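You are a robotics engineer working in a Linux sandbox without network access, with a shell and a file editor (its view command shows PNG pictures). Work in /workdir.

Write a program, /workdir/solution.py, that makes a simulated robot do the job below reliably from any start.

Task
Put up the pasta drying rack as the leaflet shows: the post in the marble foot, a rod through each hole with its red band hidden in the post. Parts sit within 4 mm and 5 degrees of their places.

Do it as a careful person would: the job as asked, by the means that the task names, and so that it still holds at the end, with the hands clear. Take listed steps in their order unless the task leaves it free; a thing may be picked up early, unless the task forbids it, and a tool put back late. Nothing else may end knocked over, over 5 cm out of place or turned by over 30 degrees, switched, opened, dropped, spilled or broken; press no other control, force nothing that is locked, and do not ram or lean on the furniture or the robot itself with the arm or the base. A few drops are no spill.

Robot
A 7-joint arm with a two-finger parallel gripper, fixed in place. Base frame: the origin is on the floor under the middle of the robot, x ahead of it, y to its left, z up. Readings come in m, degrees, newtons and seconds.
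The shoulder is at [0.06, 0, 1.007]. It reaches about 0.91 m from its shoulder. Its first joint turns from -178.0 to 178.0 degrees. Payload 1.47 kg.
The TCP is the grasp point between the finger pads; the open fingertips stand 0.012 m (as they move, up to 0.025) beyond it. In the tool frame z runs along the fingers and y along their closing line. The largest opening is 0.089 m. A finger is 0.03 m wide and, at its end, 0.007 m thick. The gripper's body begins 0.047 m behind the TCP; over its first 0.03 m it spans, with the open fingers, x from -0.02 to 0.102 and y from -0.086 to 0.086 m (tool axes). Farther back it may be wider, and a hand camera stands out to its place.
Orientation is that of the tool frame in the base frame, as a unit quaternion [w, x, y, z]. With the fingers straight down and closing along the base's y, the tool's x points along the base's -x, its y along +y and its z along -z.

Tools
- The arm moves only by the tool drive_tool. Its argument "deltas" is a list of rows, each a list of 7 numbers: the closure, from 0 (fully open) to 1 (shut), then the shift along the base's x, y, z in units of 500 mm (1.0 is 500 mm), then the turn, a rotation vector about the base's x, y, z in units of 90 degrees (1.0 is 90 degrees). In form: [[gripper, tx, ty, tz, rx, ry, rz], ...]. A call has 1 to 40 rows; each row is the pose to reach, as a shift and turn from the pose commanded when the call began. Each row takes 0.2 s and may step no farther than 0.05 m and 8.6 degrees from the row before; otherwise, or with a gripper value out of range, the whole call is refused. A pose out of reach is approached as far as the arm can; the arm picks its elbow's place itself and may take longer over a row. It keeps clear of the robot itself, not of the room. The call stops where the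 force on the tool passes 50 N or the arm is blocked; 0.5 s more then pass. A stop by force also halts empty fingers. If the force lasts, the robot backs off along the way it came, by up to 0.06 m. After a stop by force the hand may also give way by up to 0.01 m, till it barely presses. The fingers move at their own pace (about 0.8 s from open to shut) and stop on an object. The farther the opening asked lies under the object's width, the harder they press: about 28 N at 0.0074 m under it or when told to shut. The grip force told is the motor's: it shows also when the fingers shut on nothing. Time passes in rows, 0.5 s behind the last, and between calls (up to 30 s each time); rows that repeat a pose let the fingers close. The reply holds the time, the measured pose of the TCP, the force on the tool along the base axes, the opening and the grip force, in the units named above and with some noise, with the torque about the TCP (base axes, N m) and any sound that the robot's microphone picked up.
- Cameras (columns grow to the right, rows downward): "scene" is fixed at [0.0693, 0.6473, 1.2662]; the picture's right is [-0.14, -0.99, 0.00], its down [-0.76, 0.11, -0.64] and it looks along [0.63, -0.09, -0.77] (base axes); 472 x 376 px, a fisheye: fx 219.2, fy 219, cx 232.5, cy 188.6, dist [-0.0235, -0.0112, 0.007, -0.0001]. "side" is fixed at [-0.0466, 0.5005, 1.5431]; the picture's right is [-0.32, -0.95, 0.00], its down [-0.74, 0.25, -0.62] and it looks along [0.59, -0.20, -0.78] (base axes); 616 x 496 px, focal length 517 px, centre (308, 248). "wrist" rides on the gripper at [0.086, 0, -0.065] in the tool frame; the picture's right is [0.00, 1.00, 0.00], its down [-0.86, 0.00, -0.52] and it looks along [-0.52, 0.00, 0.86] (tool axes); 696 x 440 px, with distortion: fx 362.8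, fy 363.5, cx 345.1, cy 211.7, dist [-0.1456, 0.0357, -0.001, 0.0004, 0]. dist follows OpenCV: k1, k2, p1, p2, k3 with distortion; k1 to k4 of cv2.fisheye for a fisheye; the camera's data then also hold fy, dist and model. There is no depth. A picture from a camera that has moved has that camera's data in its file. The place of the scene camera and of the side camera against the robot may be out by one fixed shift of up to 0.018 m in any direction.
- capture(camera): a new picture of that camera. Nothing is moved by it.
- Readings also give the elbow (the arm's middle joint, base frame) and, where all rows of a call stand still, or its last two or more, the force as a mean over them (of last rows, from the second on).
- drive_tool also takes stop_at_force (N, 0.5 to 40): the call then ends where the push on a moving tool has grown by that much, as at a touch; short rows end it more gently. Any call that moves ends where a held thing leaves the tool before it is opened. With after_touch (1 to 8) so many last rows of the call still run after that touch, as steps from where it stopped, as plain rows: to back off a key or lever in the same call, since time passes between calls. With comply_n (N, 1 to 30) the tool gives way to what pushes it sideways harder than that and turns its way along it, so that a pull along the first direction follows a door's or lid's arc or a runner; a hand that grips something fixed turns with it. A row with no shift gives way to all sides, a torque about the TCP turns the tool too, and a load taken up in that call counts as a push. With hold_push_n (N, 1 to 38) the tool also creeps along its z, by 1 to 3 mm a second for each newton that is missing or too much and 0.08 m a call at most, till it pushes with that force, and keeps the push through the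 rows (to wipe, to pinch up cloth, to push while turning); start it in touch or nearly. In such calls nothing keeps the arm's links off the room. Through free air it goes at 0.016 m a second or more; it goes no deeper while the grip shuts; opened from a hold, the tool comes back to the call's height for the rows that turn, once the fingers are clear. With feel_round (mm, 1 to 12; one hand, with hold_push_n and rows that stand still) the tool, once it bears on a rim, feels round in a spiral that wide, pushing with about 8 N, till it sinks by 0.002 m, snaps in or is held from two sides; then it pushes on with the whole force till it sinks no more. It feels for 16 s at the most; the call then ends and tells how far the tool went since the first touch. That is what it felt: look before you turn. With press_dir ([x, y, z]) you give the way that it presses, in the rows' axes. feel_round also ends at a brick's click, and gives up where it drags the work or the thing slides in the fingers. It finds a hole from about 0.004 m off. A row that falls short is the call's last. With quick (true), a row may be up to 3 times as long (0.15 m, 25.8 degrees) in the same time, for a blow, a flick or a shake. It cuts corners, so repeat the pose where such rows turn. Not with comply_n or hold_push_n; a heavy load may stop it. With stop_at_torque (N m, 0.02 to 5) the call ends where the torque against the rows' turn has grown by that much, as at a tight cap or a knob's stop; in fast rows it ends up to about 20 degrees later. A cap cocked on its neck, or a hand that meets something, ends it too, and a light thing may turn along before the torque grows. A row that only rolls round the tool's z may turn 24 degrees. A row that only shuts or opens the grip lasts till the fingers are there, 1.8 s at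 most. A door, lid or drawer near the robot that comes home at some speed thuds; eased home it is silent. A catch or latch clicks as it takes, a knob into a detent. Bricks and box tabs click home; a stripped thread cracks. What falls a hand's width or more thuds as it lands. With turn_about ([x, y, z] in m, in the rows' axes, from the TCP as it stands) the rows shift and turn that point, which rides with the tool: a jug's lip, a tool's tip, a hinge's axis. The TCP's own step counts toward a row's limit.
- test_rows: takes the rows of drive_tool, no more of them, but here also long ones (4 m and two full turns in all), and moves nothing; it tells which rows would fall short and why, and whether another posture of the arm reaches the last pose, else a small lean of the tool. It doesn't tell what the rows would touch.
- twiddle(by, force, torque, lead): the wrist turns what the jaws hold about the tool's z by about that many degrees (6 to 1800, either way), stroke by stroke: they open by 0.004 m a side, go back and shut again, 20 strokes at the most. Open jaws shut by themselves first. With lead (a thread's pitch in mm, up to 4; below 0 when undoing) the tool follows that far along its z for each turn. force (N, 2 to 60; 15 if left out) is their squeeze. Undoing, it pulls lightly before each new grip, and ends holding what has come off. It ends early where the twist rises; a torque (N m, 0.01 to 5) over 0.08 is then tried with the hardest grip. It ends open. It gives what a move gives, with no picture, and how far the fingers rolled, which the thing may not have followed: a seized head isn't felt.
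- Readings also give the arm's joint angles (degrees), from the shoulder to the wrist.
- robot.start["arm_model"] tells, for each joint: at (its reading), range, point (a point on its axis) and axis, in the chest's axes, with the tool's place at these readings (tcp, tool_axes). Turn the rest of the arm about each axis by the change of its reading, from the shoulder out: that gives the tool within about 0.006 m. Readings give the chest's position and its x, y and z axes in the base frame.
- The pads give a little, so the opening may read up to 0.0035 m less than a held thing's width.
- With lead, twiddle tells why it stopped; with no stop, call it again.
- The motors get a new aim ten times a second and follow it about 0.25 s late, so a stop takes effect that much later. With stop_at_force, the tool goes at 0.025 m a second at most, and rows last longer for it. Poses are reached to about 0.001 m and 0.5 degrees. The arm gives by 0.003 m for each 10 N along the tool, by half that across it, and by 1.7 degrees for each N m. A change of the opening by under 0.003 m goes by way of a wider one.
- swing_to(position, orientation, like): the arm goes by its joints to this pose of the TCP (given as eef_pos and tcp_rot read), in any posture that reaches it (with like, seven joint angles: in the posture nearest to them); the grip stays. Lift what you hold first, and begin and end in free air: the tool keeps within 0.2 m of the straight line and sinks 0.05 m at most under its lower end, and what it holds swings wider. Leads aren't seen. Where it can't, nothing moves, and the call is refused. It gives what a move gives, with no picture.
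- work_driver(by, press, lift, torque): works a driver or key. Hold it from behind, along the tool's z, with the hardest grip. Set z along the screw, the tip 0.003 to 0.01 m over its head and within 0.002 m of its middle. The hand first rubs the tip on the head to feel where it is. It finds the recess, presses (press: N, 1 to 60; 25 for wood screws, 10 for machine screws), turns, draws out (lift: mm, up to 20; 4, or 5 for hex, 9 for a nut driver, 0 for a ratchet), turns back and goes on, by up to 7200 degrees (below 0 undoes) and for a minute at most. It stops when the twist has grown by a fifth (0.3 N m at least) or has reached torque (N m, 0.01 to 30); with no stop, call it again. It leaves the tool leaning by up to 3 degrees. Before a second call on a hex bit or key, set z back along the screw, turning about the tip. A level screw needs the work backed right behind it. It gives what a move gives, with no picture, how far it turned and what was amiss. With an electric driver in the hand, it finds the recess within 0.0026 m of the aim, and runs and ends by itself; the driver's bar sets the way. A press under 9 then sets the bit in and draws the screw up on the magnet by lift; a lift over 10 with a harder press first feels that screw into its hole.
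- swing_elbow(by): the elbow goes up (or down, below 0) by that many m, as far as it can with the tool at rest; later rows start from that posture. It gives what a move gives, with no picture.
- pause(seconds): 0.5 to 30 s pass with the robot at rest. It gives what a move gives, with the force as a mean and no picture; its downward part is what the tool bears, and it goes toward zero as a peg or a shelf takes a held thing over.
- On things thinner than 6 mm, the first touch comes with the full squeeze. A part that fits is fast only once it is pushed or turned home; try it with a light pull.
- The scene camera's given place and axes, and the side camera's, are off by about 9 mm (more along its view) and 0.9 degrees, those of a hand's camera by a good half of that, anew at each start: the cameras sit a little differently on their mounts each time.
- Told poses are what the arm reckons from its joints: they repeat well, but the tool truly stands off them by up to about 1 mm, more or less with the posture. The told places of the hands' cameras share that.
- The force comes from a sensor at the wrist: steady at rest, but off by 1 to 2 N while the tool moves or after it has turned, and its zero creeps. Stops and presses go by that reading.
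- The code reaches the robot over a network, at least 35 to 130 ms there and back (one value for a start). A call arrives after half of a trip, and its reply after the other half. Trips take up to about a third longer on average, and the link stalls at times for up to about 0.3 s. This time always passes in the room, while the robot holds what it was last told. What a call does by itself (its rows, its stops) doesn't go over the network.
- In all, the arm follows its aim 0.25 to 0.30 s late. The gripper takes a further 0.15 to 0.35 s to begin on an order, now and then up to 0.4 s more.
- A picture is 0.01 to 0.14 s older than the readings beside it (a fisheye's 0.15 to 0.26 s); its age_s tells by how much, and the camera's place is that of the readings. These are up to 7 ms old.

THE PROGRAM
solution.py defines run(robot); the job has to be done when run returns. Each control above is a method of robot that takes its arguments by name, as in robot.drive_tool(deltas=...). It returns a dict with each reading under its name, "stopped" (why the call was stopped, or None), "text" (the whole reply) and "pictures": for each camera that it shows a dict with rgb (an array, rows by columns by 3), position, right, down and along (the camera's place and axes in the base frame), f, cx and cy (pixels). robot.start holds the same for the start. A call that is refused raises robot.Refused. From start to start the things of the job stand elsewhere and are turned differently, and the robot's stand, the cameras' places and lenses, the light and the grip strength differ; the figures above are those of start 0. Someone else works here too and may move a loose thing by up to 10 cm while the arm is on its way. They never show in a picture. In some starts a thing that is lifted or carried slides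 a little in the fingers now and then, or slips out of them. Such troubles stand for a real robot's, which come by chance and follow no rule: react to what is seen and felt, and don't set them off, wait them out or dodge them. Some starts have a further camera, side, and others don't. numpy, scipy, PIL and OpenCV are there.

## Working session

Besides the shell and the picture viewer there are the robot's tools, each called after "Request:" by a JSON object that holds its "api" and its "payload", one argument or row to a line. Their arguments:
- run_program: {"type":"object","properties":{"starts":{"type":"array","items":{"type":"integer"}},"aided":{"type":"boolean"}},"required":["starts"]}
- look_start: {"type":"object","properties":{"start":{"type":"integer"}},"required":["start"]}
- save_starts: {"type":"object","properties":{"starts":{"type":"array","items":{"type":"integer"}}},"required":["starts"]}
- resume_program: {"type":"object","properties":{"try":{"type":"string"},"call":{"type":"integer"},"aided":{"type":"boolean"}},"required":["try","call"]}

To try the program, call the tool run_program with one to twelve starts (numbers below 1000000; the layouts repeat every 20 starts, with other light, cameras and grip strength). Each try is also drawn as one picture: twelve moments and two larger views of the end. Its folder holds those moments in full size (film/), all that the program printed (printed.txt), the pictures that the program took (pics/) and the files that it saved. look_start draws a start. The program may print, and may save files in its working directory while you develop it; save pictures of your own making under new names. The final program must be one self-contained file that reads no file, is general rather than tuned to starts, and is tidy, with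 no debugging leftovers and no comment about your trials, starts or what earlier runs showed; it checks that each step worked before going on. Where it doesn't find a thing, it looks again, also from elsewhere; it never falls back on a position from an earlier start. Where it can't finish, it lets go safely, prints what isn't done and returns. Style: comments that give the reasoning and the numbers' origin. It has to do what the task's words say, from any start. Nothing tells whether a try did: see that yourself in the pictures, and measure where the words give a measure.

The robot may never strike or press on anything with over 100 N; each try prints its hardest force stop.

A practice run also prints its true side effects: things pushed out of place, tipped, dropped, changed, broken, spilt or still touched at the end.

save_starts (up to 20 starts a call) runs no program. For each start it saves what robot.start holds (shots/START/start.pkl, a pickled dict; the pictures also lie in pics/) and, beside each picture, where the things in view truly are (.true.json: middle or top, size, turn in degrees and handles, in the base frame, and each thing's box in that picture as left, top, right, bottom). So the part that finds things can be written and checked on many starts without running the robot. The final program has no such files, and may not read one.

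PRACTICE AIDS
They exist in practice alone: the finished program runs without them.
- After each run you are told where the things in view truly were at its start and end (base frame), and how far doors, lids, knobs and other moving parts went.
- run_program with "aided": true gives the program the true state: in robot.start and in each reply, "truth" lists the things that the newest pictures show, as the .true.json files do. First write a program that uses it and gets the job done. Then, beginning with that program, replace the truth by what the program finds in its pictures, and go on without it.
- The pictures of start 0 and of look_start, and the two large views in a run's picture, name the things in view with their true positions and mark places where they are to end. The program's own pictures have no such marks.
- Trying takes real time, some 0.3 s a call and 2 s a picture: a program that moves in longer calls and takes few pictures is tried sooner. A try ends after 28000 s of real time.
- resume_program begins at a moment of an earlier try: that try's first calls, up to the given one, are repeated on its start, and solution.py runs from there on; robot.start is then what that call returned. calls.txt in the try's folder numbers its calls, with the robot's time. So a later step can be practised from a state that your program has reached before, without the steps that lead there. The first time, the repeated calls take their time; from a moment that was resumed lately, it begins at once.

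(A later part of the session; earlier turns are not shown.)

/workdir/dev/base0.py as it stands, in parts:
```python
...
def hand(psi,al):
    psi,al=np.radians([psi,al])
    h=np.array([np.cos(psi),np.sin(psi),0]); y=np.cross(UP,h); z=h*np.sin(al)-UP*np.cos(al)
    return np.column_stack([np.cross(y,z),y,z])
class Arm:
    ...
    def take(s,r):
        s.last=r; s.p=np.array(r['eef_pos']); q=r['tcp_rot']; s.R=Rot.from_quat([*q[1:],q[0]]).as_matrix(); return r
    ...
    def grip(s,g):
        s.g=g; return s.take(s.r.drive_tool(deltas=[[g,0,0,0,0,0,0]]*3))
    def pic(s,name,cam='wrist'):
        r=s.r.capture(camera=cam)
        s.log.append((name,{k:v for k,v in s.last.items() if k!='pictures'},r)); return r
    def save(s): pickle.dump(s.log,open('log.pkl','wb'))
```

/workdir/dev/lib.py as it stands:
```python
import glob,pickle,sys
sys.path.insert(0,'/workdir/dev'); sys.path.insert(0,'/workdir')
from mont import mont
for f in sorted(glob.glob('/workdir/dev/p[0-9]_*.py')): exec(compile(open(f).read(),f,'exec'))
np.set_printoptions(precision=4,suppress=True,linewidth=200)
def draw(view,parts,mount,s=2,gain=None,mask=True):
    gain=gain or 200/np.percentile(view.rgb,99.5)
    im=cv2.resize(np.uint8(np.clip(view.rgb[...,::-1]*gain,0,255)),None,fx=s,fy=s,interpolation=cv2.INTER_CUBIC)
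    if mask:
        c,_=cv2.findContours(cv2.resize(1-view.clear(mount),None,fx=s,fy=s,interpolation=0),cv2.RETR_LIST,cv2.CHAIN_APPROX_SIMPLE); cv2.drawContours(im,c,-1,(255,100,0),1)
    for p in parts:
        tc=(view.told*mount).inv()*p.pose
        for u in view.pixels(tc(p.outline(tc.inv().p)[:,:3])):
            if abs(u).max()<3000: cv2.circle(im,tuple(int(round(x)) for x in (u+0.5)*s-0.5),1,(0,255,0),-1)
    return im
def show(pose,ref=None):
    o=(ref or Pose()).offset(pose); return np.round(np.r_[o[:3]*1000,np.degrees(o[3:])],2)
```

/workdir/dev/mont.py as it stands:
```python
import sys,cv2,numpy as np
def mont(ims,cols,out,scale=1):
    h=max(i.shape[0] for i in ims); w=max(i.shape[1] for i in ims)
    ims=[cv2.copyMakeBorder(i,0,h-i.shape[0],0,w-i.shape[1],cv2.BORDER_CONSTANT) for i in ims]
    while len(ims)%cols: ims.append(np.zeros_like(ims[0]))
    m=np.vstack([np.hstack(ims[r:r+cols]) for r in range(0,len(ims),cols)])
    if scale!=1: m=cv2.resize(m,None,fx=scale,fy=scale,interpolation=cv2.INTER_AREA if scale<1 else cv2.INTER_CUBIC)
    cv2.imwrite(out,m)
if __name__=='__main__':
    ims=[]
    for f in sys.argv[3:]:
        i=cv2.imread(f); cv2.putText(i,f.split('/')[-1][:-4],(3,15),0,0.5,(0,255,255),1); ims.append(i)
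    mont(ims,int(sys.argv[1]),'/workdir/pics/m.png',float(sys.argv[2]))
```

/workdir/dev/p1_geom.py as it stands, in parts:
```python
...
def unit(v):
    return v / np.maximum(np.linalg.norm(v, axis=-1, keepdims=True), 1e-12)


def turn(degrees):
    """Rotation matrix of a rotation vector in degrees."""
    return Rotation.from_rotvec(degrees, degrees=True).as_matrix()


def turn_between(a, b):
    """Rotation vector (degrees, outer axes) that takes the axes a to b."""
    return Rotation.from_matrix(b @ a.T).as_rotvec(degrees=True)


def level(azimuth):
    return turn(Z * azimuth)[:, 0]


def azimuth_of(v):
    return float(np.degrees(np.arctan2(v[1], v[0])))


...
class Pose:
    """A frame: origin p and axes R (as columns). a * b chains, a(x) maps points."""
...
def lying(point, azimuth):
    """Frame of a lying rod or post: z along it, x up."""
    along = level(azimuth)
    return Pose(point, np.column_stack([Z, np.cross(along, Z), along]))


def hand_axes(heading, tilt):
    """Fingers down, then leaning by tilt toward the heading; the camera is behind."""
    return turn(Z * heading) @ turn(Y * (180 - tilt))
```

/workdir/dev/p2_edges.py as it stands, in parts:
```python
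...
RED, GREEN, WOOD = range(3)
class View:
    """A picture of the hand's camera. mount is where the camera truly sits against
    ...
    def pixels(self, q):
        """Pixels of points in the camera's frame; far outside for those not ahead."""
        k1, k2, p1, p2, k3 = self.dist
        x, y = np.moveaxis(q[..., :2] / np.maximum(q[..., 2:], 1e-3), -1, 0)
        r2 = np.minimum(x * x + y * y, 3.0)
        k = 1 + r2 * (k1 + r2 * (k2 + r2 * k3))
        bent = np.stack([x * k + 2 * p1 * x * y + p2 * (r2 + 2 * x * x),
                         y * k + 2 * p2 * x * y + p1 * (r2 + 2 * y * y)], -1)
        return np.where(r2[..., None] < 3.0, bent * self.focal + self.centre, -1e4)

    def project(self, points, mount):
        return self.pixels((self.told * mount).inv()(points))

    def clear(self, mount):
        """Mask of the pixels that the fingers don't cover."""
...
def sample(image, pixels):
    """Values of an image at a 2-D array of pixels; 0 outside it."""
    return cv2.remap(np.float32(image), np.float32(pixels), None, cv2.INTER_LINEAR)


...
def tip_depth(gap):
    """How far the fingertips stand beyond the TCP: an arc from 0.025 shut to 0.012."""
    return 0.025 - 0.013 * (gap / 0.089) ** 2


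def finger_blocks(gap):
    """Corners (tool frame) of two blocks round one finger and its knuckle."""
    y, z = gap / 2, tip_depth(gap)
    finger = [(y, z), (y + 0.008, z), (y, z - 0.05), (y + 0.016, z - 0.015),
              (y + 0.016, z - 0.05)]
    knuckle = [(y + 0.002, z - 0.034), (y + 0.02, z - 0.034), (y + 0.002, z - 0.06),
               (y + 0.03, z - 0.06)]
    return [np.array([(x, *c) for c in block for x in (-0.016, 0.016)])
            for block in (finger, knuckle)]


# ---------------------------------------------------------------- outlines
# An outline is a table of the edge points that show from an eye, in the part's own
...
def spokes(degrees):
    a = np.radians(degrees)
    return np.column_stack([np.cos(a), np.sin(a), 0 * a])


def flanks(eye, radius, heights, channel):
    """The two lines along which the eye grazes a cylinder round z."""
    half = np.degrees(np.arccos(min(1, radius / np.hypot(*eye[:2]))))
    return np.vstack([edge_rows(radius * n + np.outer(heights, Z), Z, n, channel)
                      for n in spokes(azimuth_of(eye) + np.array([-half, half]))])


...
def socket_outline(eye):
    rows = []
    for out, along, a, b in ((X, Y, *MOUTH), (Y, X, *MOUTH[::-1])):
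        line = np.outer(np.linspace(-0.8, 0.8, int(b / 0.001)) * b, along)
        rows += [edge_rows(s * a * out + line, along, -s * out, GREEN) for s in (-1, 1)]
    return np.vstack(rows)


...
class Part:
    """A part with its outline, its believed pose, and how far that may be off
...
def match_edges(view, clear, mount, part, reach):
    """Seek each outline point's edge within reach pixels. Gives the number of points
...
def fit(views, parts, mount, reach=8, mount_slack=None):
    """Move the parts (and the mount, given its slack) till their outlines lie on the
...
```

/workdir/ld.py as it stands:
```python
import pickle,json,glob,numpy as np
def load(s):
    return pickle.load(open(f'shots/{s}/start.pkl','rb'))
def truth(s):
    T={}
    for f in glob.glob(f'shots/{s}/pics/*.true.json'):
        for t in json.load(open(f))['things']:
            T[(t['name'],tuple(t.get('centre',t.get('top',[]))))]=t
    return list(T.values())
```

View /workdir/pics/m.png

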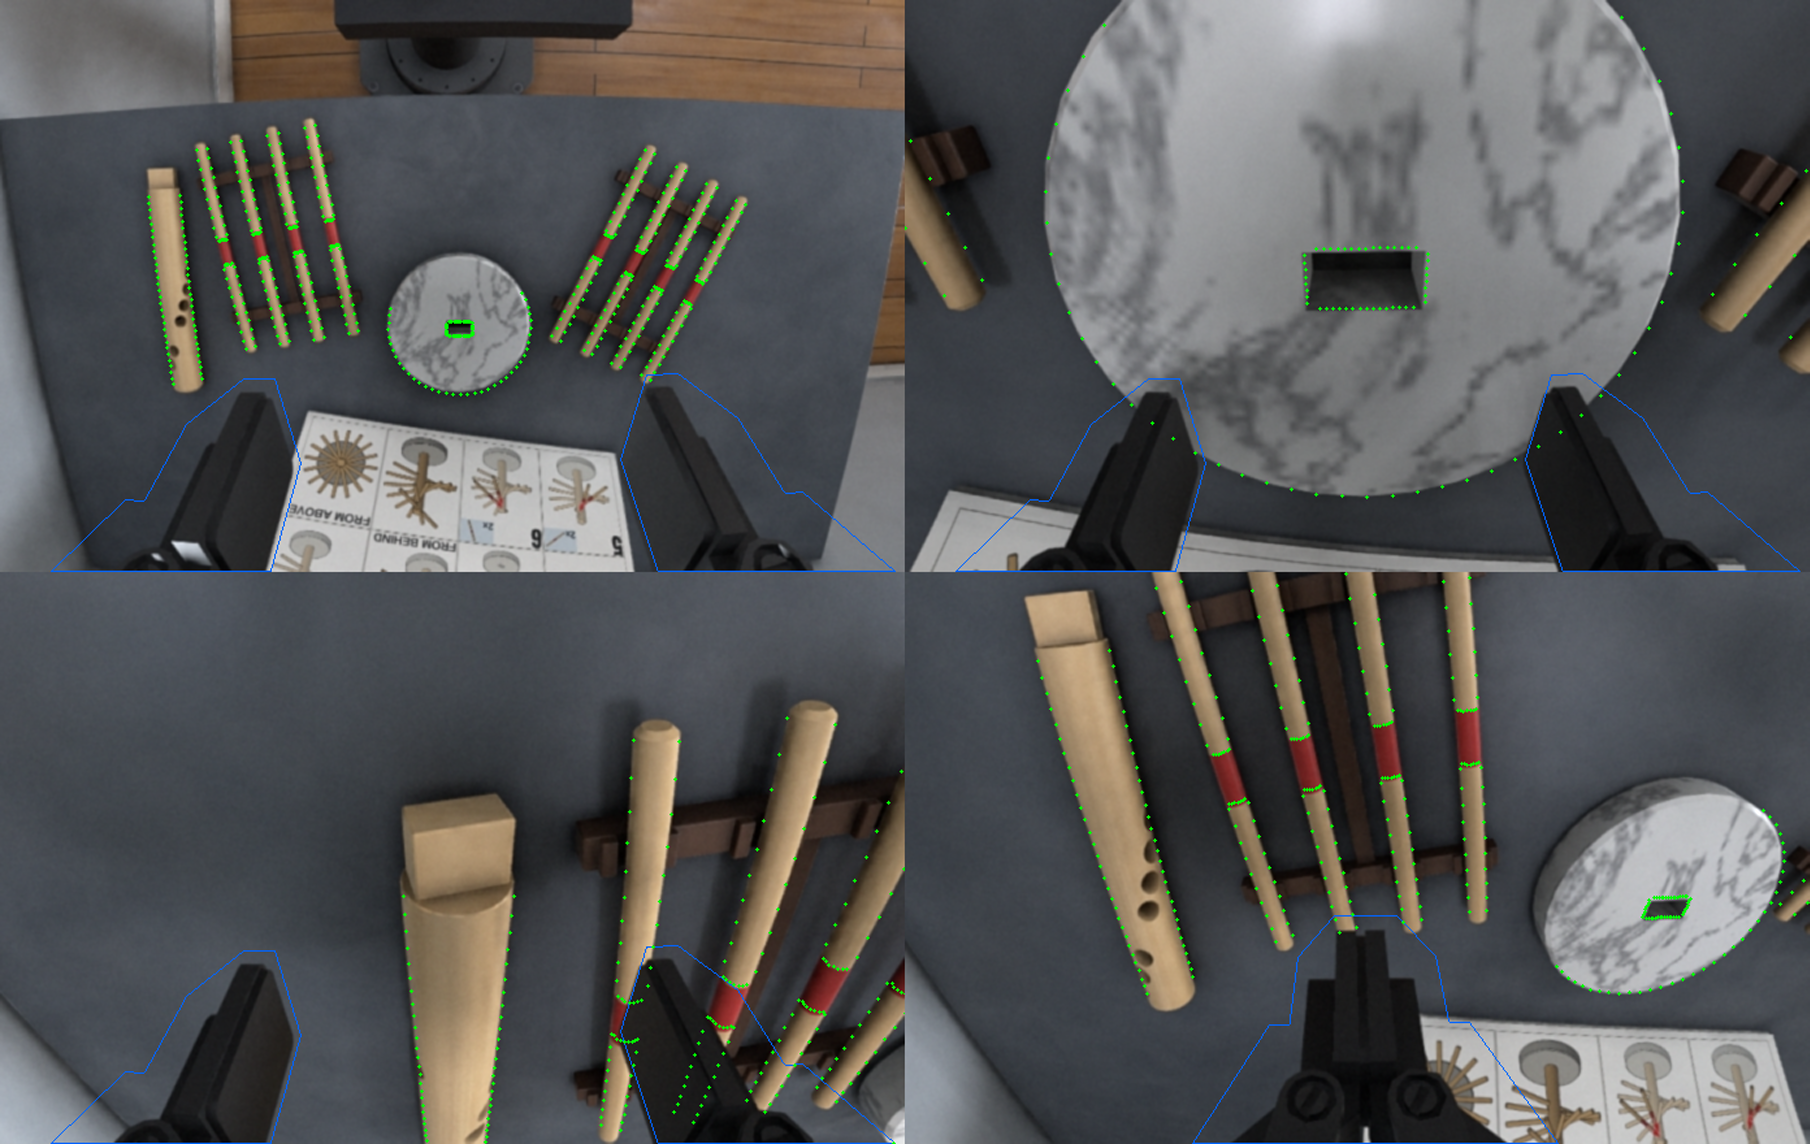

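```bash
cd /workdir; cat > dev/kin0.py <<'E'
from lib import *
from ld import *
class Kin:
    def __init__(s,start):
        m=start['arm_model']; chest=Pose(start['chest position'],np.transpose(start['chest axes']))
        s.at=np.array(m['at']); s.range=np.array(m['range'])
        s.points=chest(m['point']); s.axes=unit(np.array(m['axis'])@chest.R.T)
        s.tool=chest*Pose(m['tcp'],Rotation.from_matrix(np.transpose(m['tool_axes'])).as_matrix())
    def fk(s,q):
        Rs=turn(s.axes*(q-s.at)[:,None]); T=Pose(); P=[];A=[]
        for R,p,a in zip(Rs,s.points,s.axes):
            P.append(T(p)); A.append(T.R@a); T=T*Pose(p-R@p,R)
        return T*s.tool,np.array(P),np.array(A)
    def ik(s,pose,q,fix=2):
        q=np.array(q,float)
        for i in range(60):
            T,P,A=s.fk(q)
            e=np.r_[pose.p-T.p,0.3*np.radians(turn_between(T.R,pose.R))]
            if np.linalg.norm(e)<1e-4: return q
            J=np.vstack([np.cross(A,T.p-P).T,0.3*A.T])
            if fix is not None: J[:,fix]=0
            d=np.degrees(J.T@np.linalg.solve(J@J.T+1e-4*np.eye(6),e))
            q=np.clip(q+d*min(1,20/abs(d).max()),*s.range.T)
        return None
    def best(s,pose):
        az=azimuth_of(pose.p-s.points[0]); out=[]
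        for j3 in (0,):
            for j5,j6 in ((0,70),(0,-30),(90,60),(-90,60)):
                for j7 in (-120,0,120):
                    q=s.ik(pose,[az,10,j3,100,j5,j6,j7])
                    if q is not None and not any(abs(q-o).max()<2 for o in out): out.append(q)
        return out
def layout(s):
    t=[t for t in truth(s) if t['name']=='rack post'][0]; a=t['yaw']+90; c=np.array(t['centre'])
    foot=c+0.053*level(a)+0.355*level(a+90); foot[2]=FOOT_TOP
    return c,a,foot
E
cat > dev/t2.py <<'E'
from kin0 import *
K=Kin(load(0)); T,P,A=K.fk(np.zeros(7)); print(P-P[0],A,T.p-P[0],T.R)
for s in range(20):
    c,a,foot=layout(s); ok=[]
    g=c-0.03*level(a)
    for al in (10,0,-10,-20,-30,-40,-50):
        if K.best(Pose(g+Z*0.008,hand_axes(a,al))): ok.append(al)
    sh=K.points[0]
    al=min(ok)
    qs=K.best(Pose(foot+Z*0.1,hand_axes(a+11,90+al)))
    print(s,'post r %.2f az %.0f'%(np.hypot(*(g-sh)[:2]),azimuth_of(g-sh)-a),'foot r %.2f az %.0f'%(np.hypot(*(foot-sh)[:2]),azimuth_of(foot-sh)-a),al,[np.int32(q).tolist() for q in qs[:3]])
E
python3 dev/t2.py
```

```text
[[ 0.      0.      0.    ]
 [ 0.      0.      0.    ]
 [-0.     -0.      0.293 ]
 [ 0.0525 -0.      0.293 ]
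 [-0.0249  0.      0.6355]
 [-0.0249  0.      0.6355]
 [-0.101   0.      0.7324]] [[ 0.      0.      1.    ]
 [-0.0001  1.      0.    ]
 [ 0.      0.      1.    ]
 [ 0.0001  1.     -0.    ]
 [ 0.0001  0.0001  1.    ]
 [ 0.0001  1.     -0.0001]
 [ 0.      0.0001  1.    ]] [-0.101   0.      0.8822] [[-1.     -0.      0.    ]
 [ 0.     -1.      0.0001]
 [ 0.      0.0001  1.    ]]
0 post r 0.67 az -37 foot r 0.62 az -4 -10 [[34, 24, 0, 126, 153, 53, 12]]
1 post r 0.47 az -47 foot r 0.41 az 1 -50 [[-17, -7, 0, 164, -54, -22, -150], [9, -10, 0, 151, 124, 0, 54]]
2 post r 0.51 az -43 foot r 0.46 az 1 -50 [[-14, 0, 0, 155, -52, -20, -149], [8, -1, 0, 142, 118, 1, 60]]
3 post r 0.66 az -56 foot r 0.49 az -23 -20 [[-50, 34, 0, 140, -63, -67, -174], [-39, 7, 0, 145, 117, 54, 25]]
4 post r 0.60 az -36 foot r 0.57 az 0 -30 [[35, 26, 0, 140, -24, -47, -173], [43, 13, 0, 127, 152, 23, 18]]
5 post r 0.53 az -35 foot r 0.53 az 6 -50 [[41, 9, 0, 144, -37, -15, -154], [59, 9, 0, 129, 112, -2, 69]]
6 post r 0.62 az -29 foot r 0.63 az 5 -20 [[48, 21, 0, 122, 167, 34, 7]]
7 post r 0.66 az -56 foot r 0.49 az -23 -20 [[-50, 34, 0, 140, -63, -67, -174], [-39, 7, 0, 145, 117, 54, 25]]
8 post r 0.54 az -47 foot r 0.46 az -5 -50 [[0, -3, 0, 145, 103, 6, 67], [-25, 3, 0, 149, -73, -23, -137]]
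9 post r 0.67 az -37 foot r 0.62 az -4 -10 [[34, 24, 0, 126, 153, 53, 12]]
10 post r 0.60 az -36 foot r 0.57 az 0 -30 [[35, 26, 0, 140, -24, -47, -173], [43, 13, 0, 127, 152, 23, 18]]
11 post r 0.63 az -46 foot r 0.53 az -11 -20 [[25, 9, 0, 141, 138, 46, 19]]
12 post r 0.51 az -51 foot r 0.41 az -6 -50 [[0, -12, 0, 154, 105, 6, 66], [-30, -3, 0, 158, -74, -26, -141]]
13 post r 0.56 az -39 foot r 0.52 az 0 -40 [[33, 14, 0, 148, -30, -34, -168], [46, 7, 0, 132, 142, 11, 31]]
14 post r 0.67 az -43 foot r 0.58 az -10 -10 [[25, 19, 0, 134, 143, 58, 14]]
15 post r 0.55 az -54 foot r 0.41 az -13 -50 [[-10, -11, 0, 154, 93, 13, 69], [-39, 1, 0, 151, -86, -29, -136]]
16 post r 0.51 az -51 foot r 0.41 az -6 -50 [[0, -12, 0, 154, 105, 6, 66], [-30, -3, 0, 158, -74, -26, -141]]
17 post r 0.58 az -50 foot r 0.46 az -11 -40 [[-13, -3, 0, 146, 119, 21, 42], [-34, 11, 0, 152, -58, -40, -162]]
18 post r 0.70 az -40 foot r 0.63 az -9 0 [[23, 57, 0, 112, -33, -81, -174], [25, 30, 0, 126, 147, 70, 11]]
19 post r 0.62 az -53 foot r 0.48 az -17 -30 [[-43, 22, 0, 148, -59, -55, -171], [-26, 0, 0, 147, 120, 37, 31]]
```

```bash
cd /workdir
cat dev/p1_geom.py > solution.py; sed -n '/^class Kin/,/^def layout/p' dev/kin0.py | head -n -1 >> solution.py; cat dev/base0.py >> solution.py; cat >> solution.py <<'E'
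CAM=np.array([0.086,0,-0.065])
def run(robot):
    a=Arm(robot); K=Kin(robot.start)
    def swing(P):
        cur=np.array(a.last['joint angles']); t=a.last['time_s']
        qs=K.best(P)
        if not qs: print('no ik'); return False
        q=min(qs,key=lambda q:abs(q[4])+abs(q-cur).max()*0.3)
        x,y,z,w=Rotation.from_matrix(P.R).as_quat()
        try: r=a.take(robot.swing_to(position=P.p.tolist(),orientation=[w,x,y,z],like=q.tolist()))
        except robot.Refused as e: print('refused',e,np.round(q),cur); return False
        print('swing',np.round(q),np.round(q-r['joint angles'],1),round(r['time_s']-t,1),r['stopped'],np.round((a.p-P.p)*1000,1),np.round(turn_between(P.R,a.R),2),'fk',np.round((K.fk(np.array(r['joint angles']))[0].p-a.p)*1000,1))
        return True
    c=robot.start['pictures']['side']
    z=c['down']; p=c['position']+0.42*c['along']+0.1*z
    for x in (c['right'],-c['along'],-c['right']):
        R=Rotation.from_matrix(np.column_stack([x,np.cross(z,x),z])).as_matrix()
        if swing(Pose(p,R)):
            a.grip(0.67); a.pic('hand','side'); print(a.last['finger_gap'])
    for g in (0.85,0.5,0.33,0):
        a.grip(g); print(g,a.last['finger_gap'],a.last['time_s']); a.pic('fing')
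    def view(name,target,dist,psi,al):
        R=hand(psi,al); p=np.array(target)-dist*R@np.array([-0.4,0,0.917])-R@CAM
        if swing(Pose(p,R)):
            p0=a.p; a.take(robot.pause(seconds=0.6)); print(np.round((a.p-p0)*1000,1),a.last['mean force'],a.last['moment']); a.pic(name)
    F=[0.465,-0.04,0.772]; P=[0.412,-0.395,0.758]
    view('o',F,0.5,-20,-15)
    for psi,al,d in ((-20,-15,0.3),(-80,0,0.3),(-130,-15,0.3),(-60,20,0.2),(-10,10,0.2),(10,-20,0.35),(60,20,0.2),(90,-10,0.3),(130,-20,0.3),(30,-20,0.16),(30,-20,0.3)):
        view('f',F,d,psi,al)
    for dx,psi,al,d in ((0,10,-10,0.3),(0.06,90,-23,0.17),(0.06,90,0,0.17),(0.06,90,-60,0.17),(-0.08,90,-23,0.17),(-0.08,90,-60,0.17),(-0.12,10,15,0.17)):
        view('p',np.array(P)+dx*X,d,psi,al)
    a.save()
E
```

```text
(no output)
```

Request:
{"api": "run_program", "payload": {
  "starts": [16],
  "aided": true
}}

```text
start 16: the program ran to its end; ended at 86 s after 74 calls; force stops 1, the hardest at 50 N; side effects: none; picture: runs/003_start16/film.png
truly, at the start (base frame, m): rack post middle [0.412, -0.395, 0.758], turned -90.0 degrees; drying rod middle [0.375, 0.259, 0.758], turned -68.0 degrees; drying rod middle [0.392, 0.217, 0.758], turned -68.0 degrees; drying rod middle [0.409, 0.175, 0.758], turned -68.0 degrees; drying rod middle [0.426, 0.134, 0.758], turned -68.0 degrees; drying rod middle [0.393, -0.192, 0.758], turned -92.0 degrees; drying rod middle [0.391, -0.237, 0.758], turned -92.0 degrees; drying rod middle [0.39, -0.282, 0.758], turned -92.0 degrees; drying rod middle [0.388, -0.327, 0.758], turned -92.0 degrees; rod rest middle [0.401, 0.195, 0.748], turned -68.0 degrees; marble foot middle [0.465, -0.04, 0.756], turned -90.0 degrees
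truly, at the end (base frame, m): rack post middle [0.412, -0.395, 0.758], turned -90.0 degrees; drying rod middle [0.375, 0.259, 0.758], turned -68.0 degrees; drying rod middle [0.392, 0.217, 0.758], turned -68.0 degrees; drying rod middle [0.409, 0.175, 0.758], turned -68.0 degrees; drying rod middle [0.426, 0.134, 0.758], turned -68.0 degrees; drying rod middle [0.393, -0.192, 0.758], turned -92.0 degrees; drying rod middle [0.392, -0.237, 0.758], turned -92.0 degrees; drying rod middle [0.387, -0.284, 0.758], turned -92.0 degrees; drying rod middle [0.388, -0.327, 0.758], turned -92.0 degrees; rod rest middle [0.391, -0.261, 0.748], turned -92.0 degrees; marble foot middle [0.465, -0.04, 0.756], turned -90.0 degrees
81.] [ 0.1  0.1 -0.1  0.  -0.2  0.   0.1] 2.6 None [ 0.2 -0.   0.6] [ 0.06 -0.04 -0.05] fk [ 0.3 -0.   0.2]
[ 0.1 -0.1 -0.9] [0.55, 2.34, -1.48] [-0.3, 0.02, -0.09]
swing [ -0. -13.   0. 128. -11.  65.  95.] [ 0.5 -0.1 -0.5  0.2 -0.2 -0.2  0. ] 1.7 None [ 0.2 -0.2  0.3] [ 0.1   0.14 -0.26] fk [-0.3  0.4  0. ]
[0.1 0.2 0. ] [0.96, 2.52, -0.05] [-0.39, 0.11, -0.1]
swing [  7. -26.   0. 144. -21.  53.  68.] [ 1.6  0.1 -1.5 -0.2 -0.8  0.2  0.7] 1.6 None [-0.3  0.3 -0.3] [-0.11 -0.02  0.14] fk [-0.5 -0.2 -0.3]
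[ 0.5 -0.4  0.1] [0.72, 3.18, -0.18] [-0.48, 0.04, -0.21]
swing [  2.  18.   0. 113. -10.  66. 158.] [-1.5  0.   1.5 -0.1 -0.5  0.1  0.3] 2.8 None [-0.1  0.3 -0.1] [-0.01  0.03  0.02] fk [-0.5  0.5 -0.1]
[-0.5 -0.4  0.5] [0.51, 0.94, 0.95] [-0.1, 0.02, 0.01]
swing [  2.   8.   0. 103.  -9.  86. 154.] [-2.   0.3  2.1 -0.4 -0.2  0.3  0.2] 1.3 None [-0.2  0.4  0.1] [ 0.08 -0.31  0.01] fk [-0.1  0.1  0.2]
[ 0.   0.1 -0.4] [0.67, 0.93, 0.74] [-0.11, 0.06, 0.0]
swing [-45.  16.   0.  95.  -8.  75. 128.] [ 0.1  0.   0.  -0.1 -0.2  0.2  0.3] 2.0 None [-0.5 -1.  -0.4] [ 0.09 -0.21  0.01] fk [0.7 0.5 0.4]
[0.4 1.2 0.2] [0.23, 0.51, 0.61] [-0.11, 0.0, 0.01]
swing [-36.  17.   0. 123. -37.  32.  85.] [-1.3  0.   1.3 -0.1 -0.9  0.1  0.8] 1.8 None [-0.1  0.6 -0.5] [0.16 0.06 0.32] fk [-0.1  0.2  0.3]
[ 0.2 -0.3  0.4] [0.88, 2.46, 0.26] [-0.37, 0.09, -0.11]
swing [-42.  24.   0. 105.   0.  51.  48.] [-1.   0.1  1.1  0.  -0.7 -0.   0.6] 1.7 None [-0.1  0.   0.1] [-0.   -0.16  0.16] fk [0.4 0.  0.9]
[0.1 0.  0.3] [0.4, 2.89, -0.54] [-0.5, 0.04, -0.08]
swing [-19.  27.   0. 128. -93.  55. 150.] [-0.7  0.1  0.8 -0.  -0.4  0.5  0.4] 2.9 None [ 0.3 -0.   0.3] [0.2  0.15 0.1 ] fk [-0.5  0.2 -0.3]
[ 0.  -0.2  0. ] [0.95, 1.29, 2.04] [0.18, 0.05, -0.17]
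swing [-50.   0.   0. 146. -44.  21.  80.] [-4.3  0.   4.4 -0.1  0.1  0.2  0. ] 2.2 None [-0.8  0.2 -0.3] [-0.    0.03  0.16] fk [ 0.5  0.3 -0. ]
[0.5 0.1 0.1] [0.65, 2.44, 0.41] [-0.35, 0.09, -0.12]
swing [-12.  41.   0. 146.  74. -62.   7.] [ 32.5  30.9  -4.7  -0.4  88.7 -70.7 -57.5] 1.9 the force on the tool passed its limit at 50 N (the readings are from after the stop); the commanded pose is now the measured one [77.3 30.2 -3.1] [ 49.18 -10.08   4.47] fk [0.6 0.6 0.5]
[0.  0.1 0.2] [0.55, 2.56, -0.11] [-0.41, 0.04, -0.15]
swing [-65.   5.   0. 133.  23.  40.  87.] [-5.6 -0.   5.8  0.  -0.9 -0.2  0.7] 1.6 None [-0.4 -0.1 -0.1] [ 0.1  -0.1  -0.15] fk [-0.4 -0.1  0.1]
[ 0.4  0.1 -0.2] [-0.29, 0.45, -1.01] [-0.09, -0.08, -0.02]
```

```bash
cd /workdir; head -14 runs/003_start16/printed.txt | cut -c1-250; cat > dev/t3.py <<'E'
from lib import *
from ld import truth
L=pickle.load(open('runs/003_start16/log.pkl','rb'))
def tool(l):
    q=l['tcp_rot']; return Pose(l['eef_pos'],Rotation.from_quat([*q[1:],q[0]]).as_matrix())
ims=[]
for n,l,r in L:
    if n!='hand': continue
    v=View(r['pictures']['side'],0); T=tool(l); e=T.inv()(v.told.p); ax=X if abs(e[1])>abs(e[0]) else Y
    u,w=np.meshgrid(np.arange(-0.12,0.14,0.0005),np.arange(-0.25,0.05,0.0005))
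    im=np.uint8(np.clip(255*(sample(v.rgb,v.project(T(u[...,None]*ax+w[...,None]*Z),Pose()))/255)**0.6,0,255))[...,::-1].copy()
    for k in range(-12,14,2): cv2.line(im,((k+12)*20,0),((k+12)*20,600),(0,255,0) if k else (0,0,255),1); cv2.putText(im,str(k),((k+12)*20,590),0,0.4,(0,255,255))
    for k in range(-24,5,2): cv2.line(im,(0,(k+25)*20),(520,(k+25)*20),(0,255,0) if k else (0,0,255),1); cv2.putText(im,str(k),(0,(k+25)*20),0,0.4,(0,255,255))
    ims.append(im)
mont(ims,3,'pics/m.png',1.2)
V=[(n,View(r['pictures']['wrist'],l['finger_gap'])) for n,l,r in L if n in 'ofp'][:-2]
rods=[Part(rod_outline,lying(t['centre'],t['yaw']+90),[0.1,5,5,3,0.02,0.01]) for t in truth(16) if t['name']=='drying rod']
foot=Part(rim_outline,Pose([0.465,-0.04,FOOT_TOP]),[5,5,2,0.01,0.01,.01])
sock=Part(socket_outline,Pose([0.465,-0.04,FOOT_TOP]),[5,5,2,0.01,0.01,5])
views=[v for n,v in V]
m=fit(views,rods+[foot,sock],Pose(),14,[5,5,5,.6,.6,.6])
print(show(m))
for p in rods+[foot,sock]: print(show(p.pose,p.prior),p.seen,round(p.share,2))
for n,v in V:
    ps=[Part(p.outline,p.pose,[1e-3]*6) for p in rods+[foot,sock]]
    m2=fit([v],ps,m,5,[1,1,1,.05,.05,.05]); print(n,show(m2,m),np.round((v.told*m).R@show(m2,m)[:3],2),round(sum(p.agree for p in ps[:8])/sum(p.seen for p in ps[:8]),2),round(ps[8].share,2),round(ps[9].share,2))
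pickle.dump(m,open('/tmp/m16.pkl','wb'))
E
python3 dev/t3.py
```

```text
swing [  55.  -31.    0.  144.   43.   53. -173.] [-0.8 -0.   0.6  0.1  0.6  0.  -0.3] 1.8 None [-0.2 -0.1  0.1] [-0.1  -0.09  0.23] fk [-0.7  0.1  0.3]
0.0295
swing [ 55. -31.   0. 144.  43.  53. -83.] [ 0.4  0.  -0.4  0.1  0.  -0.2 -0.2] 2.6 None [ 0.  -0.2  0.1] [-0.12  0.03 -0.07] fk [-0.4  0.2  0.1]
0.0295
swing [ 55. -31.   0. 144.  43.  53.   7.] [ 1.3  0.1 -1.3  0.1 -0.6 -0.4  0.3] 2.7 None [-0.2  0.1  0.1] [-0.06 -0.26  0.05] fk [-0.5  0.3  0.6]
0.0295
0.85 0.0137 13.3
0.5 0.0449 15.2
0.33 0.0595 16.8
0 0.0888 18.7
swing [  -8.    3.    0.   76.    4.  116. -166.] [-8.3  0.   8.8  0.  -0.5 -0.   0.3] 4.3 None [ 0.4 -0.3  0.1] [ 0.14 -0.08 -0.01] fk [-0.5  0.4  0.4]
[ 0.   0.5 -0.1] [-0.09, 0.62, -1.34] [-0.11, 0.02, 0.01]
swing [  -8.    3.    0.  108.    3.   83. -169.] [-8.2 -0.1  8.4  0.  -0.5 -0.2  0.4] 1.6 None [-0.3 -0.   0.1] [ 0.16  0.03 -0.01] fk [-0.1  0.4 -0.1]
[ 0.  -0.1 -0.2] [-0.19, 0.67, -1.18] [-0.15, -0.02, 0.02]
[ 2.78 -1.46  4.54  0.34  0.18 -0.03]
[ 0.   -0.59  0.53  0.25  0.    0.  ] 214 0.71
[ 0.   -0.73  0.4   0.22  0.    0.  ] 257 0.87
[ 0.02 -0.71  0.7   0.22  0.   -0.  ] 275 0.91
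[ 0.02  0.18  0.21  0.17  0.   -0.  ] 327 0.89
[ 0.07 -0.09  0.7  -0.44  0.   -0.  ] 266 0.87
[ 0.05 -0.08  1.08 -0.4   0.    0.  ] 264 0.92
[-0.04 -0.02 -0.62 -0.31  0.    0.  ] 306 0.83
[-0.05  0.08 -0.53 -0.34 -0.   -0.  ] 300 0.83
[ 0.62 -0.08 -2.92  0.    0.   -0.  ] 213 0.99
[ 1.75  0.99 -0.73 -0.    0.   -0.22] 46 1.0
o [-0.22  0.25 -0.16 -0.    0.    0.  ] [ 0.11 -0.28  0.22] 1.0 1.0 0.0
f [ 0.11 -0.08 -0.17  0.01  0.   -0.  ] [-0.08  0.14  0.14] 0.89 1.0 0.0
f [ 0.02  0.15 -0.11 -0.01  0.    0.01] [ 0.03 -0.07  0.17] 0.98 1.0 0.0
f [ 0.05  0.34  0.04 -0.01  0.   -0.  ] [-0.18 -0.29  0.05] 0.97 0.96 0.0
f [ 0.13 -0.19 -0.48 -0.   -0.   -0.02] [-0.13  0.49  0.16] 0.7 1.0 0.0
f [ 0.03 -0.63 -0.35  0.01 -0.02  0.02] [-0.69  0.15 -0.15] 0.85 1.0 0.0
f [-0.08  0.34 -0.09  0.   -0.    0.  ] [ 0.33 -0.02  0.15] 0.96 1.0 0.0
f [ 0.15 -0.46  0.49  0.01 -0.02  0.  ] [-0.09  0.15 -0.67] 0.63 1.0 0.0
f [ 0.3  -0.25  0.76  0.01  0.    0.01] [-0.3   0.04 -0.8 ] 0.79 1.0 0.0
f [ 0.22  0.34  0.27  0.01  0.02 -0.  ] [-0.42  0.15 -0.2 ] 0.96 1.0 0.0
f [-0.09  0.12 -0.06  0.01 -0.01  0.01] [ 0.14 -0.02  0.08] 0.66 1.0 0.0
f [ 0.27  0.07  0.21  0.01  0.01 -0.  ] [-0.04  0.29 -0.19] 0.86 1.0 0.0
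p [ 0.09 -0.29  0.44  0.02 -0.01  0.02] [-0.13  0.07 -0.51] 0.88 1.0 0.87
p [-0.21  0.25  0.21 -0.    0.    0.02] [ 0.21  0.28 -0.17] 1.0 0.0 0.0
p [ 0.1  -0.08  0.81  0.01  0.01  0.02] [-0.1   0.35 -0.74] 0.83 0.0 0.0
p [-0.66  0.91 -0.69 -0.01 -0.01  0.  ] [0.66 1.13 0.16] 1.0 0.0 0.0
p [-0.14  0.44  0.12 -0.    0.    0.  ] [ 0.14  0.45 -0.06] 0.71 0.0 0.0
```

View /workdir/pics/m.png

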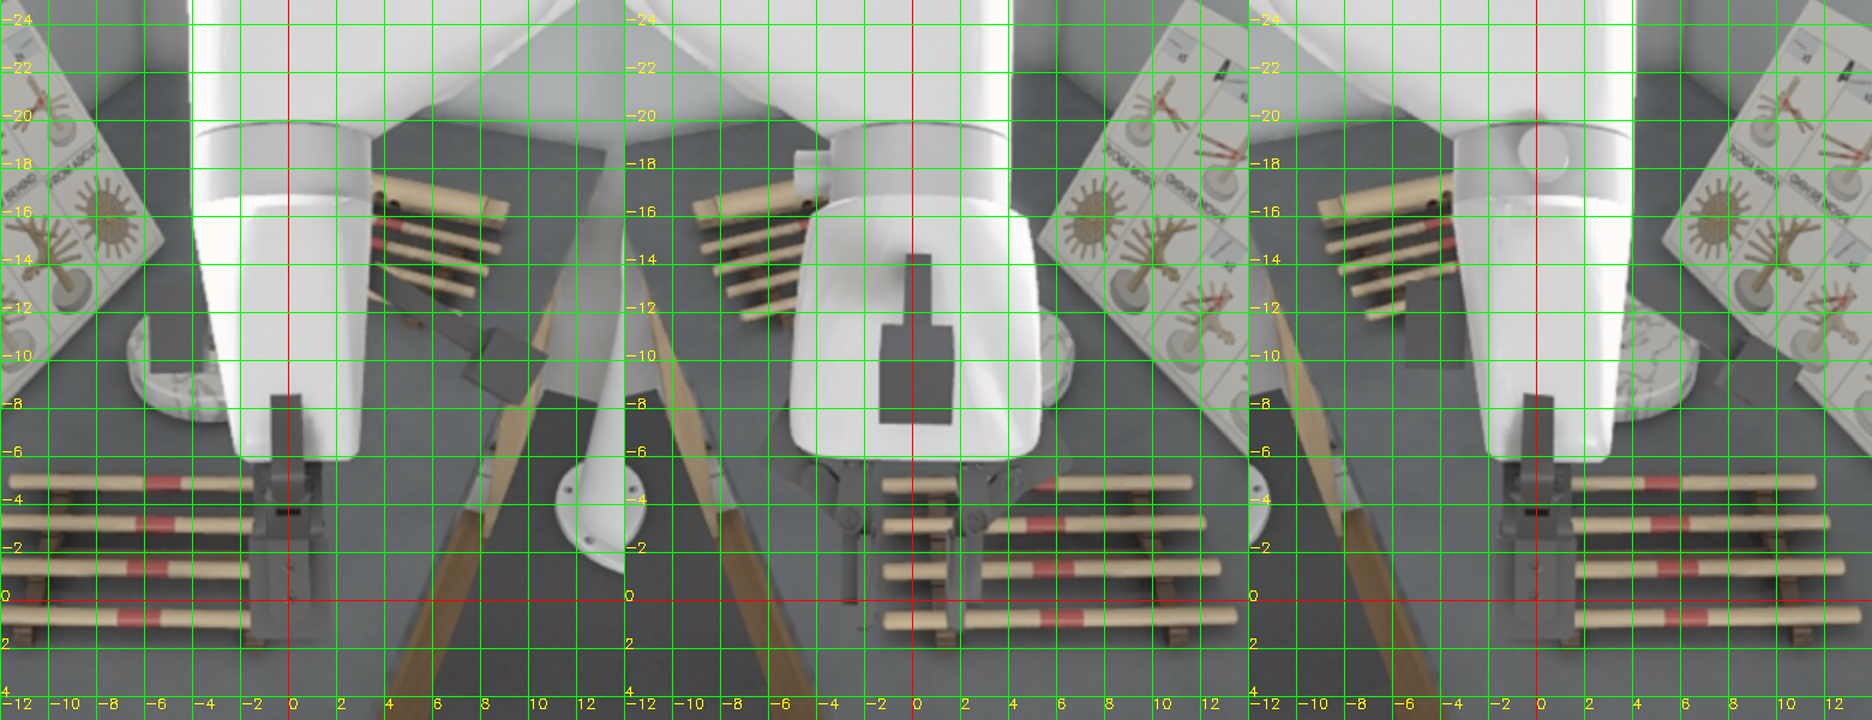

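```bash
cd /workdir
python3 - <<'E'
import re
s=open('dev/p2_edges.py').read()
a=s.index('def finger_blocks'); b=s.index('# ---------------------------------------------------------------- outlines')
s=s[:a]+'''def finger_blocks(gap):
    """Corners (tool frame) of three blocks round one finger: tip, shank and knuckle."""
    y, z = gap / 2, tip_depth(gap)
    return [np.array([(x, y + dy, z - dz) for x in (-0.015, 0.015) for dy in ys for dz in zs])
            for ys, zs in (((0, 0.007), (0.001, 0.045)), ((0, 0.012), (0.013, 0.045)),
                           ((0.002, 0.021), (0.036, 0.055)))]


'''+s[b:]
s=s.replace('''        x, y = np.moveaxis(q[..., :2] / np.maximum(q[..., 2:], 1e-3), -1, 0)
        r2 = np.minimum(x * x + y * y, 3.0)
''','''        depth = np.maximum(q[..., 2], 0.4 * np.hypot(q[..., 0], q[..., 1]) + 1e-6)
        x, y = q[..., 0] / depth, q[..., 1] / depth
        r2 = x * x + y * y
''').replace('''np.where(r2[..., None] < 3.0, bent * self.focal + self.centre, -1e4)''','bent * self.focal + self.centre')
open('dev/p2_edges.py','w').write(s)
E
cat > dev/t4.py <<'E'
from lib import *
from ld import truth
L=pickle.load(open('runs/003_start16/log.pkl','rb'))
V=[(n,View(r['pictures']['wrist'],l['finger_gap'])) for n,l,r in L if n in 'ofp']
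rods=[Part(rod_outline,lying(t['centre'],t['yaw']+90),[0.1,5,5,3,0.02,0.01]) for t in truth(16) if t['name']=='drying rod']
foot=Part(rim_outline,Pose([0.465,-0.04,FOOT_TOP]),[5,5,2,0.01,0.01,.01])
sock=Part(socket_outline,Pose([0.465,-0.04,FOOT_TOP]),[5,5,2,0.01,0.01,5])
views=[v for n,v in V]
m=fit(views[:-2],rods+[foot,sock],Pose(),14,[5,5,5,.6,.6,.6])
print(show(m)); pickle.dump(m,open('/tmp/m16.pkl','wb'))
for p in rods+[foot,sock]: print(show(p.pose,p.prior),p.seen,round(p.share,2))
# size residuals
def resid(name,outl,pose,vs):
    out=[]
    for v in vs:
        s,miss,a,b=match_edges(v,v.clear(m),m,Part(outl,pose,[1]*6),4)
        if len(miss)>10 and s==len(outl((pose.inv()*v.told*m).p)): out.append(np.mean(miss/np.linalg.norm(a[:,:3],axis=1))*1000)
    print(name,np.round(out,2))
resid('sock x',lambda e:socket_outline(e)[:30],sock.pose,views); resid('sock y',lambda e:socket_outline(e)[30:],sock.pose,views)
resid('rim',rim_outline,foot.pose,views)
for k in (3,4): resid('band',band_outline,rods[k].pose,views);resid('rod',lambda e:flanks(e,ROD_R,np.linspace(.02,.06,10),RED),rods[k].pose,views)
post=Part(lambda e:flanks(e,POST_R,np.linspace(0.01,0.25,30),RED),lying([0.412-0.141+0.022,-0.395,0.758],0),[0.1,5,.01,3,.02,0.01])
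fit(views[12:-2],[post],m); print(show(post.pose,post.prior),post.share)
resid('post',lambda e:flanks(e,POST_R,np.linspace(.02,.07,10),RED),post.pose,views)
ims=[]
for v in views[12:17]:
    z,a=np.meshgrid(np.arange(-0.04,0.28,0.0002),np.arange(-110,110,0.75))
    P=POST_R*spokes(a.ravel()).reshape(*a.shape,3)+z[...,None]*Z
    im=np.uint8(np.clip(sample(v.rgb,v.project(post.pose(P),m))*1.7,0,255))[...,::-1].copy()
    for k in range(-4,28): cv2.line(im,((k+4)*50,0),((k+4)*50,12),(0,255,0)); cv2.putText(im,str(k),((k+4)*50,22),0,0.4,(0,255,255))
    for k in range(-4,5): y=int((k*22.5+110)/.75); im[y,::6]=(0,255,0); cv2.putText(im,str(k*22.5),(0,y),0,0.4,(0,255,255))
    ims.append(im)
mont(ims,1,'pics/m.png')
pickle.dump(post.pose,open('/tmp/post16.pkl','wb'))
mont([draw(View(r['pictures']['wrist'],l['finger_gap']),[],m,1,3)[240:] for n,l,r in L if n=='fing'],2,'pics/z.png')
E
python3 dev/t4.py
```

```text
[ 2.8  -1.52  4.48  0.33  0.19 -0.1 ]
[ 0.01 -0.7   0.49  0.3   0.   -0.  ] 255 0.71
[ 0.02 -0.83  0.02  0.3   0.   -0.  ] 319 0.84
[ 0.04 -0.8   0.15  0.27  0.   -0.  ] 358 0.91
[ 0.04  0.11 -0.12  0.22  0.    0.  ] 453 0.87
[ 0.12 -0.01  0.97 -0.33  0.   -0.  ] 525 0.88
[ 0.12 -0.04  1.36 -0.31  0.    0.  ] 469 0.9
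[-0.03  0.07  0.08 -0.25  0.01 -0.  ] 496 0.87
[-0.06  0.23 -0.49 -0.21  0.   -0.  ] 493 0.79
[ 0.63 -0.07 -2.81  0.   -0.    0.  ] 656 0.95
[ 0.89 -0.18 -0.17 -0.    0.    0.11] 598 0.8
sock x [0.87 0.44 1.28 0.81 0.42 0.4  1.04 0.37 1.01 0.39 0.4  0.83 0.58 0.14]
sock y [0.91 0.59 0.61 0.48 0.48 0.47 0.91 0.38 0.6  0.43 0.36 0.79 0.48 0.25]
rim [-0.09 -0.14 -0.14 -0.14  0.42  0.25 -0.15  0.47  0.07 -0.03 -0.09]
band [-0.51 -0.78 -0.79 -0.47 -0.84 -0.59 -0.85 -0.82 -0.88 -0.71]
rod [ 0.41  0.24  0.23  0.36 -0.4   0.36  0.36  0.18  0.32]
band [-0.59 -0.76 -0.79 -0.74 -0.79 -0.79 -0.77 -0.74 -0.72 -0.76 -0.55]
rod [ 0.24  0.17 -0.04  0.16 -0.51  0.04  0.17  0.16  0.17  0.25 -1.18]
[ 0.14  1.2   0.    0.05  0.01 -0.  ] 0.8103448275862069
post [-0.01  0.2   0.13  0.21  0.07  0.2   0.17]
```

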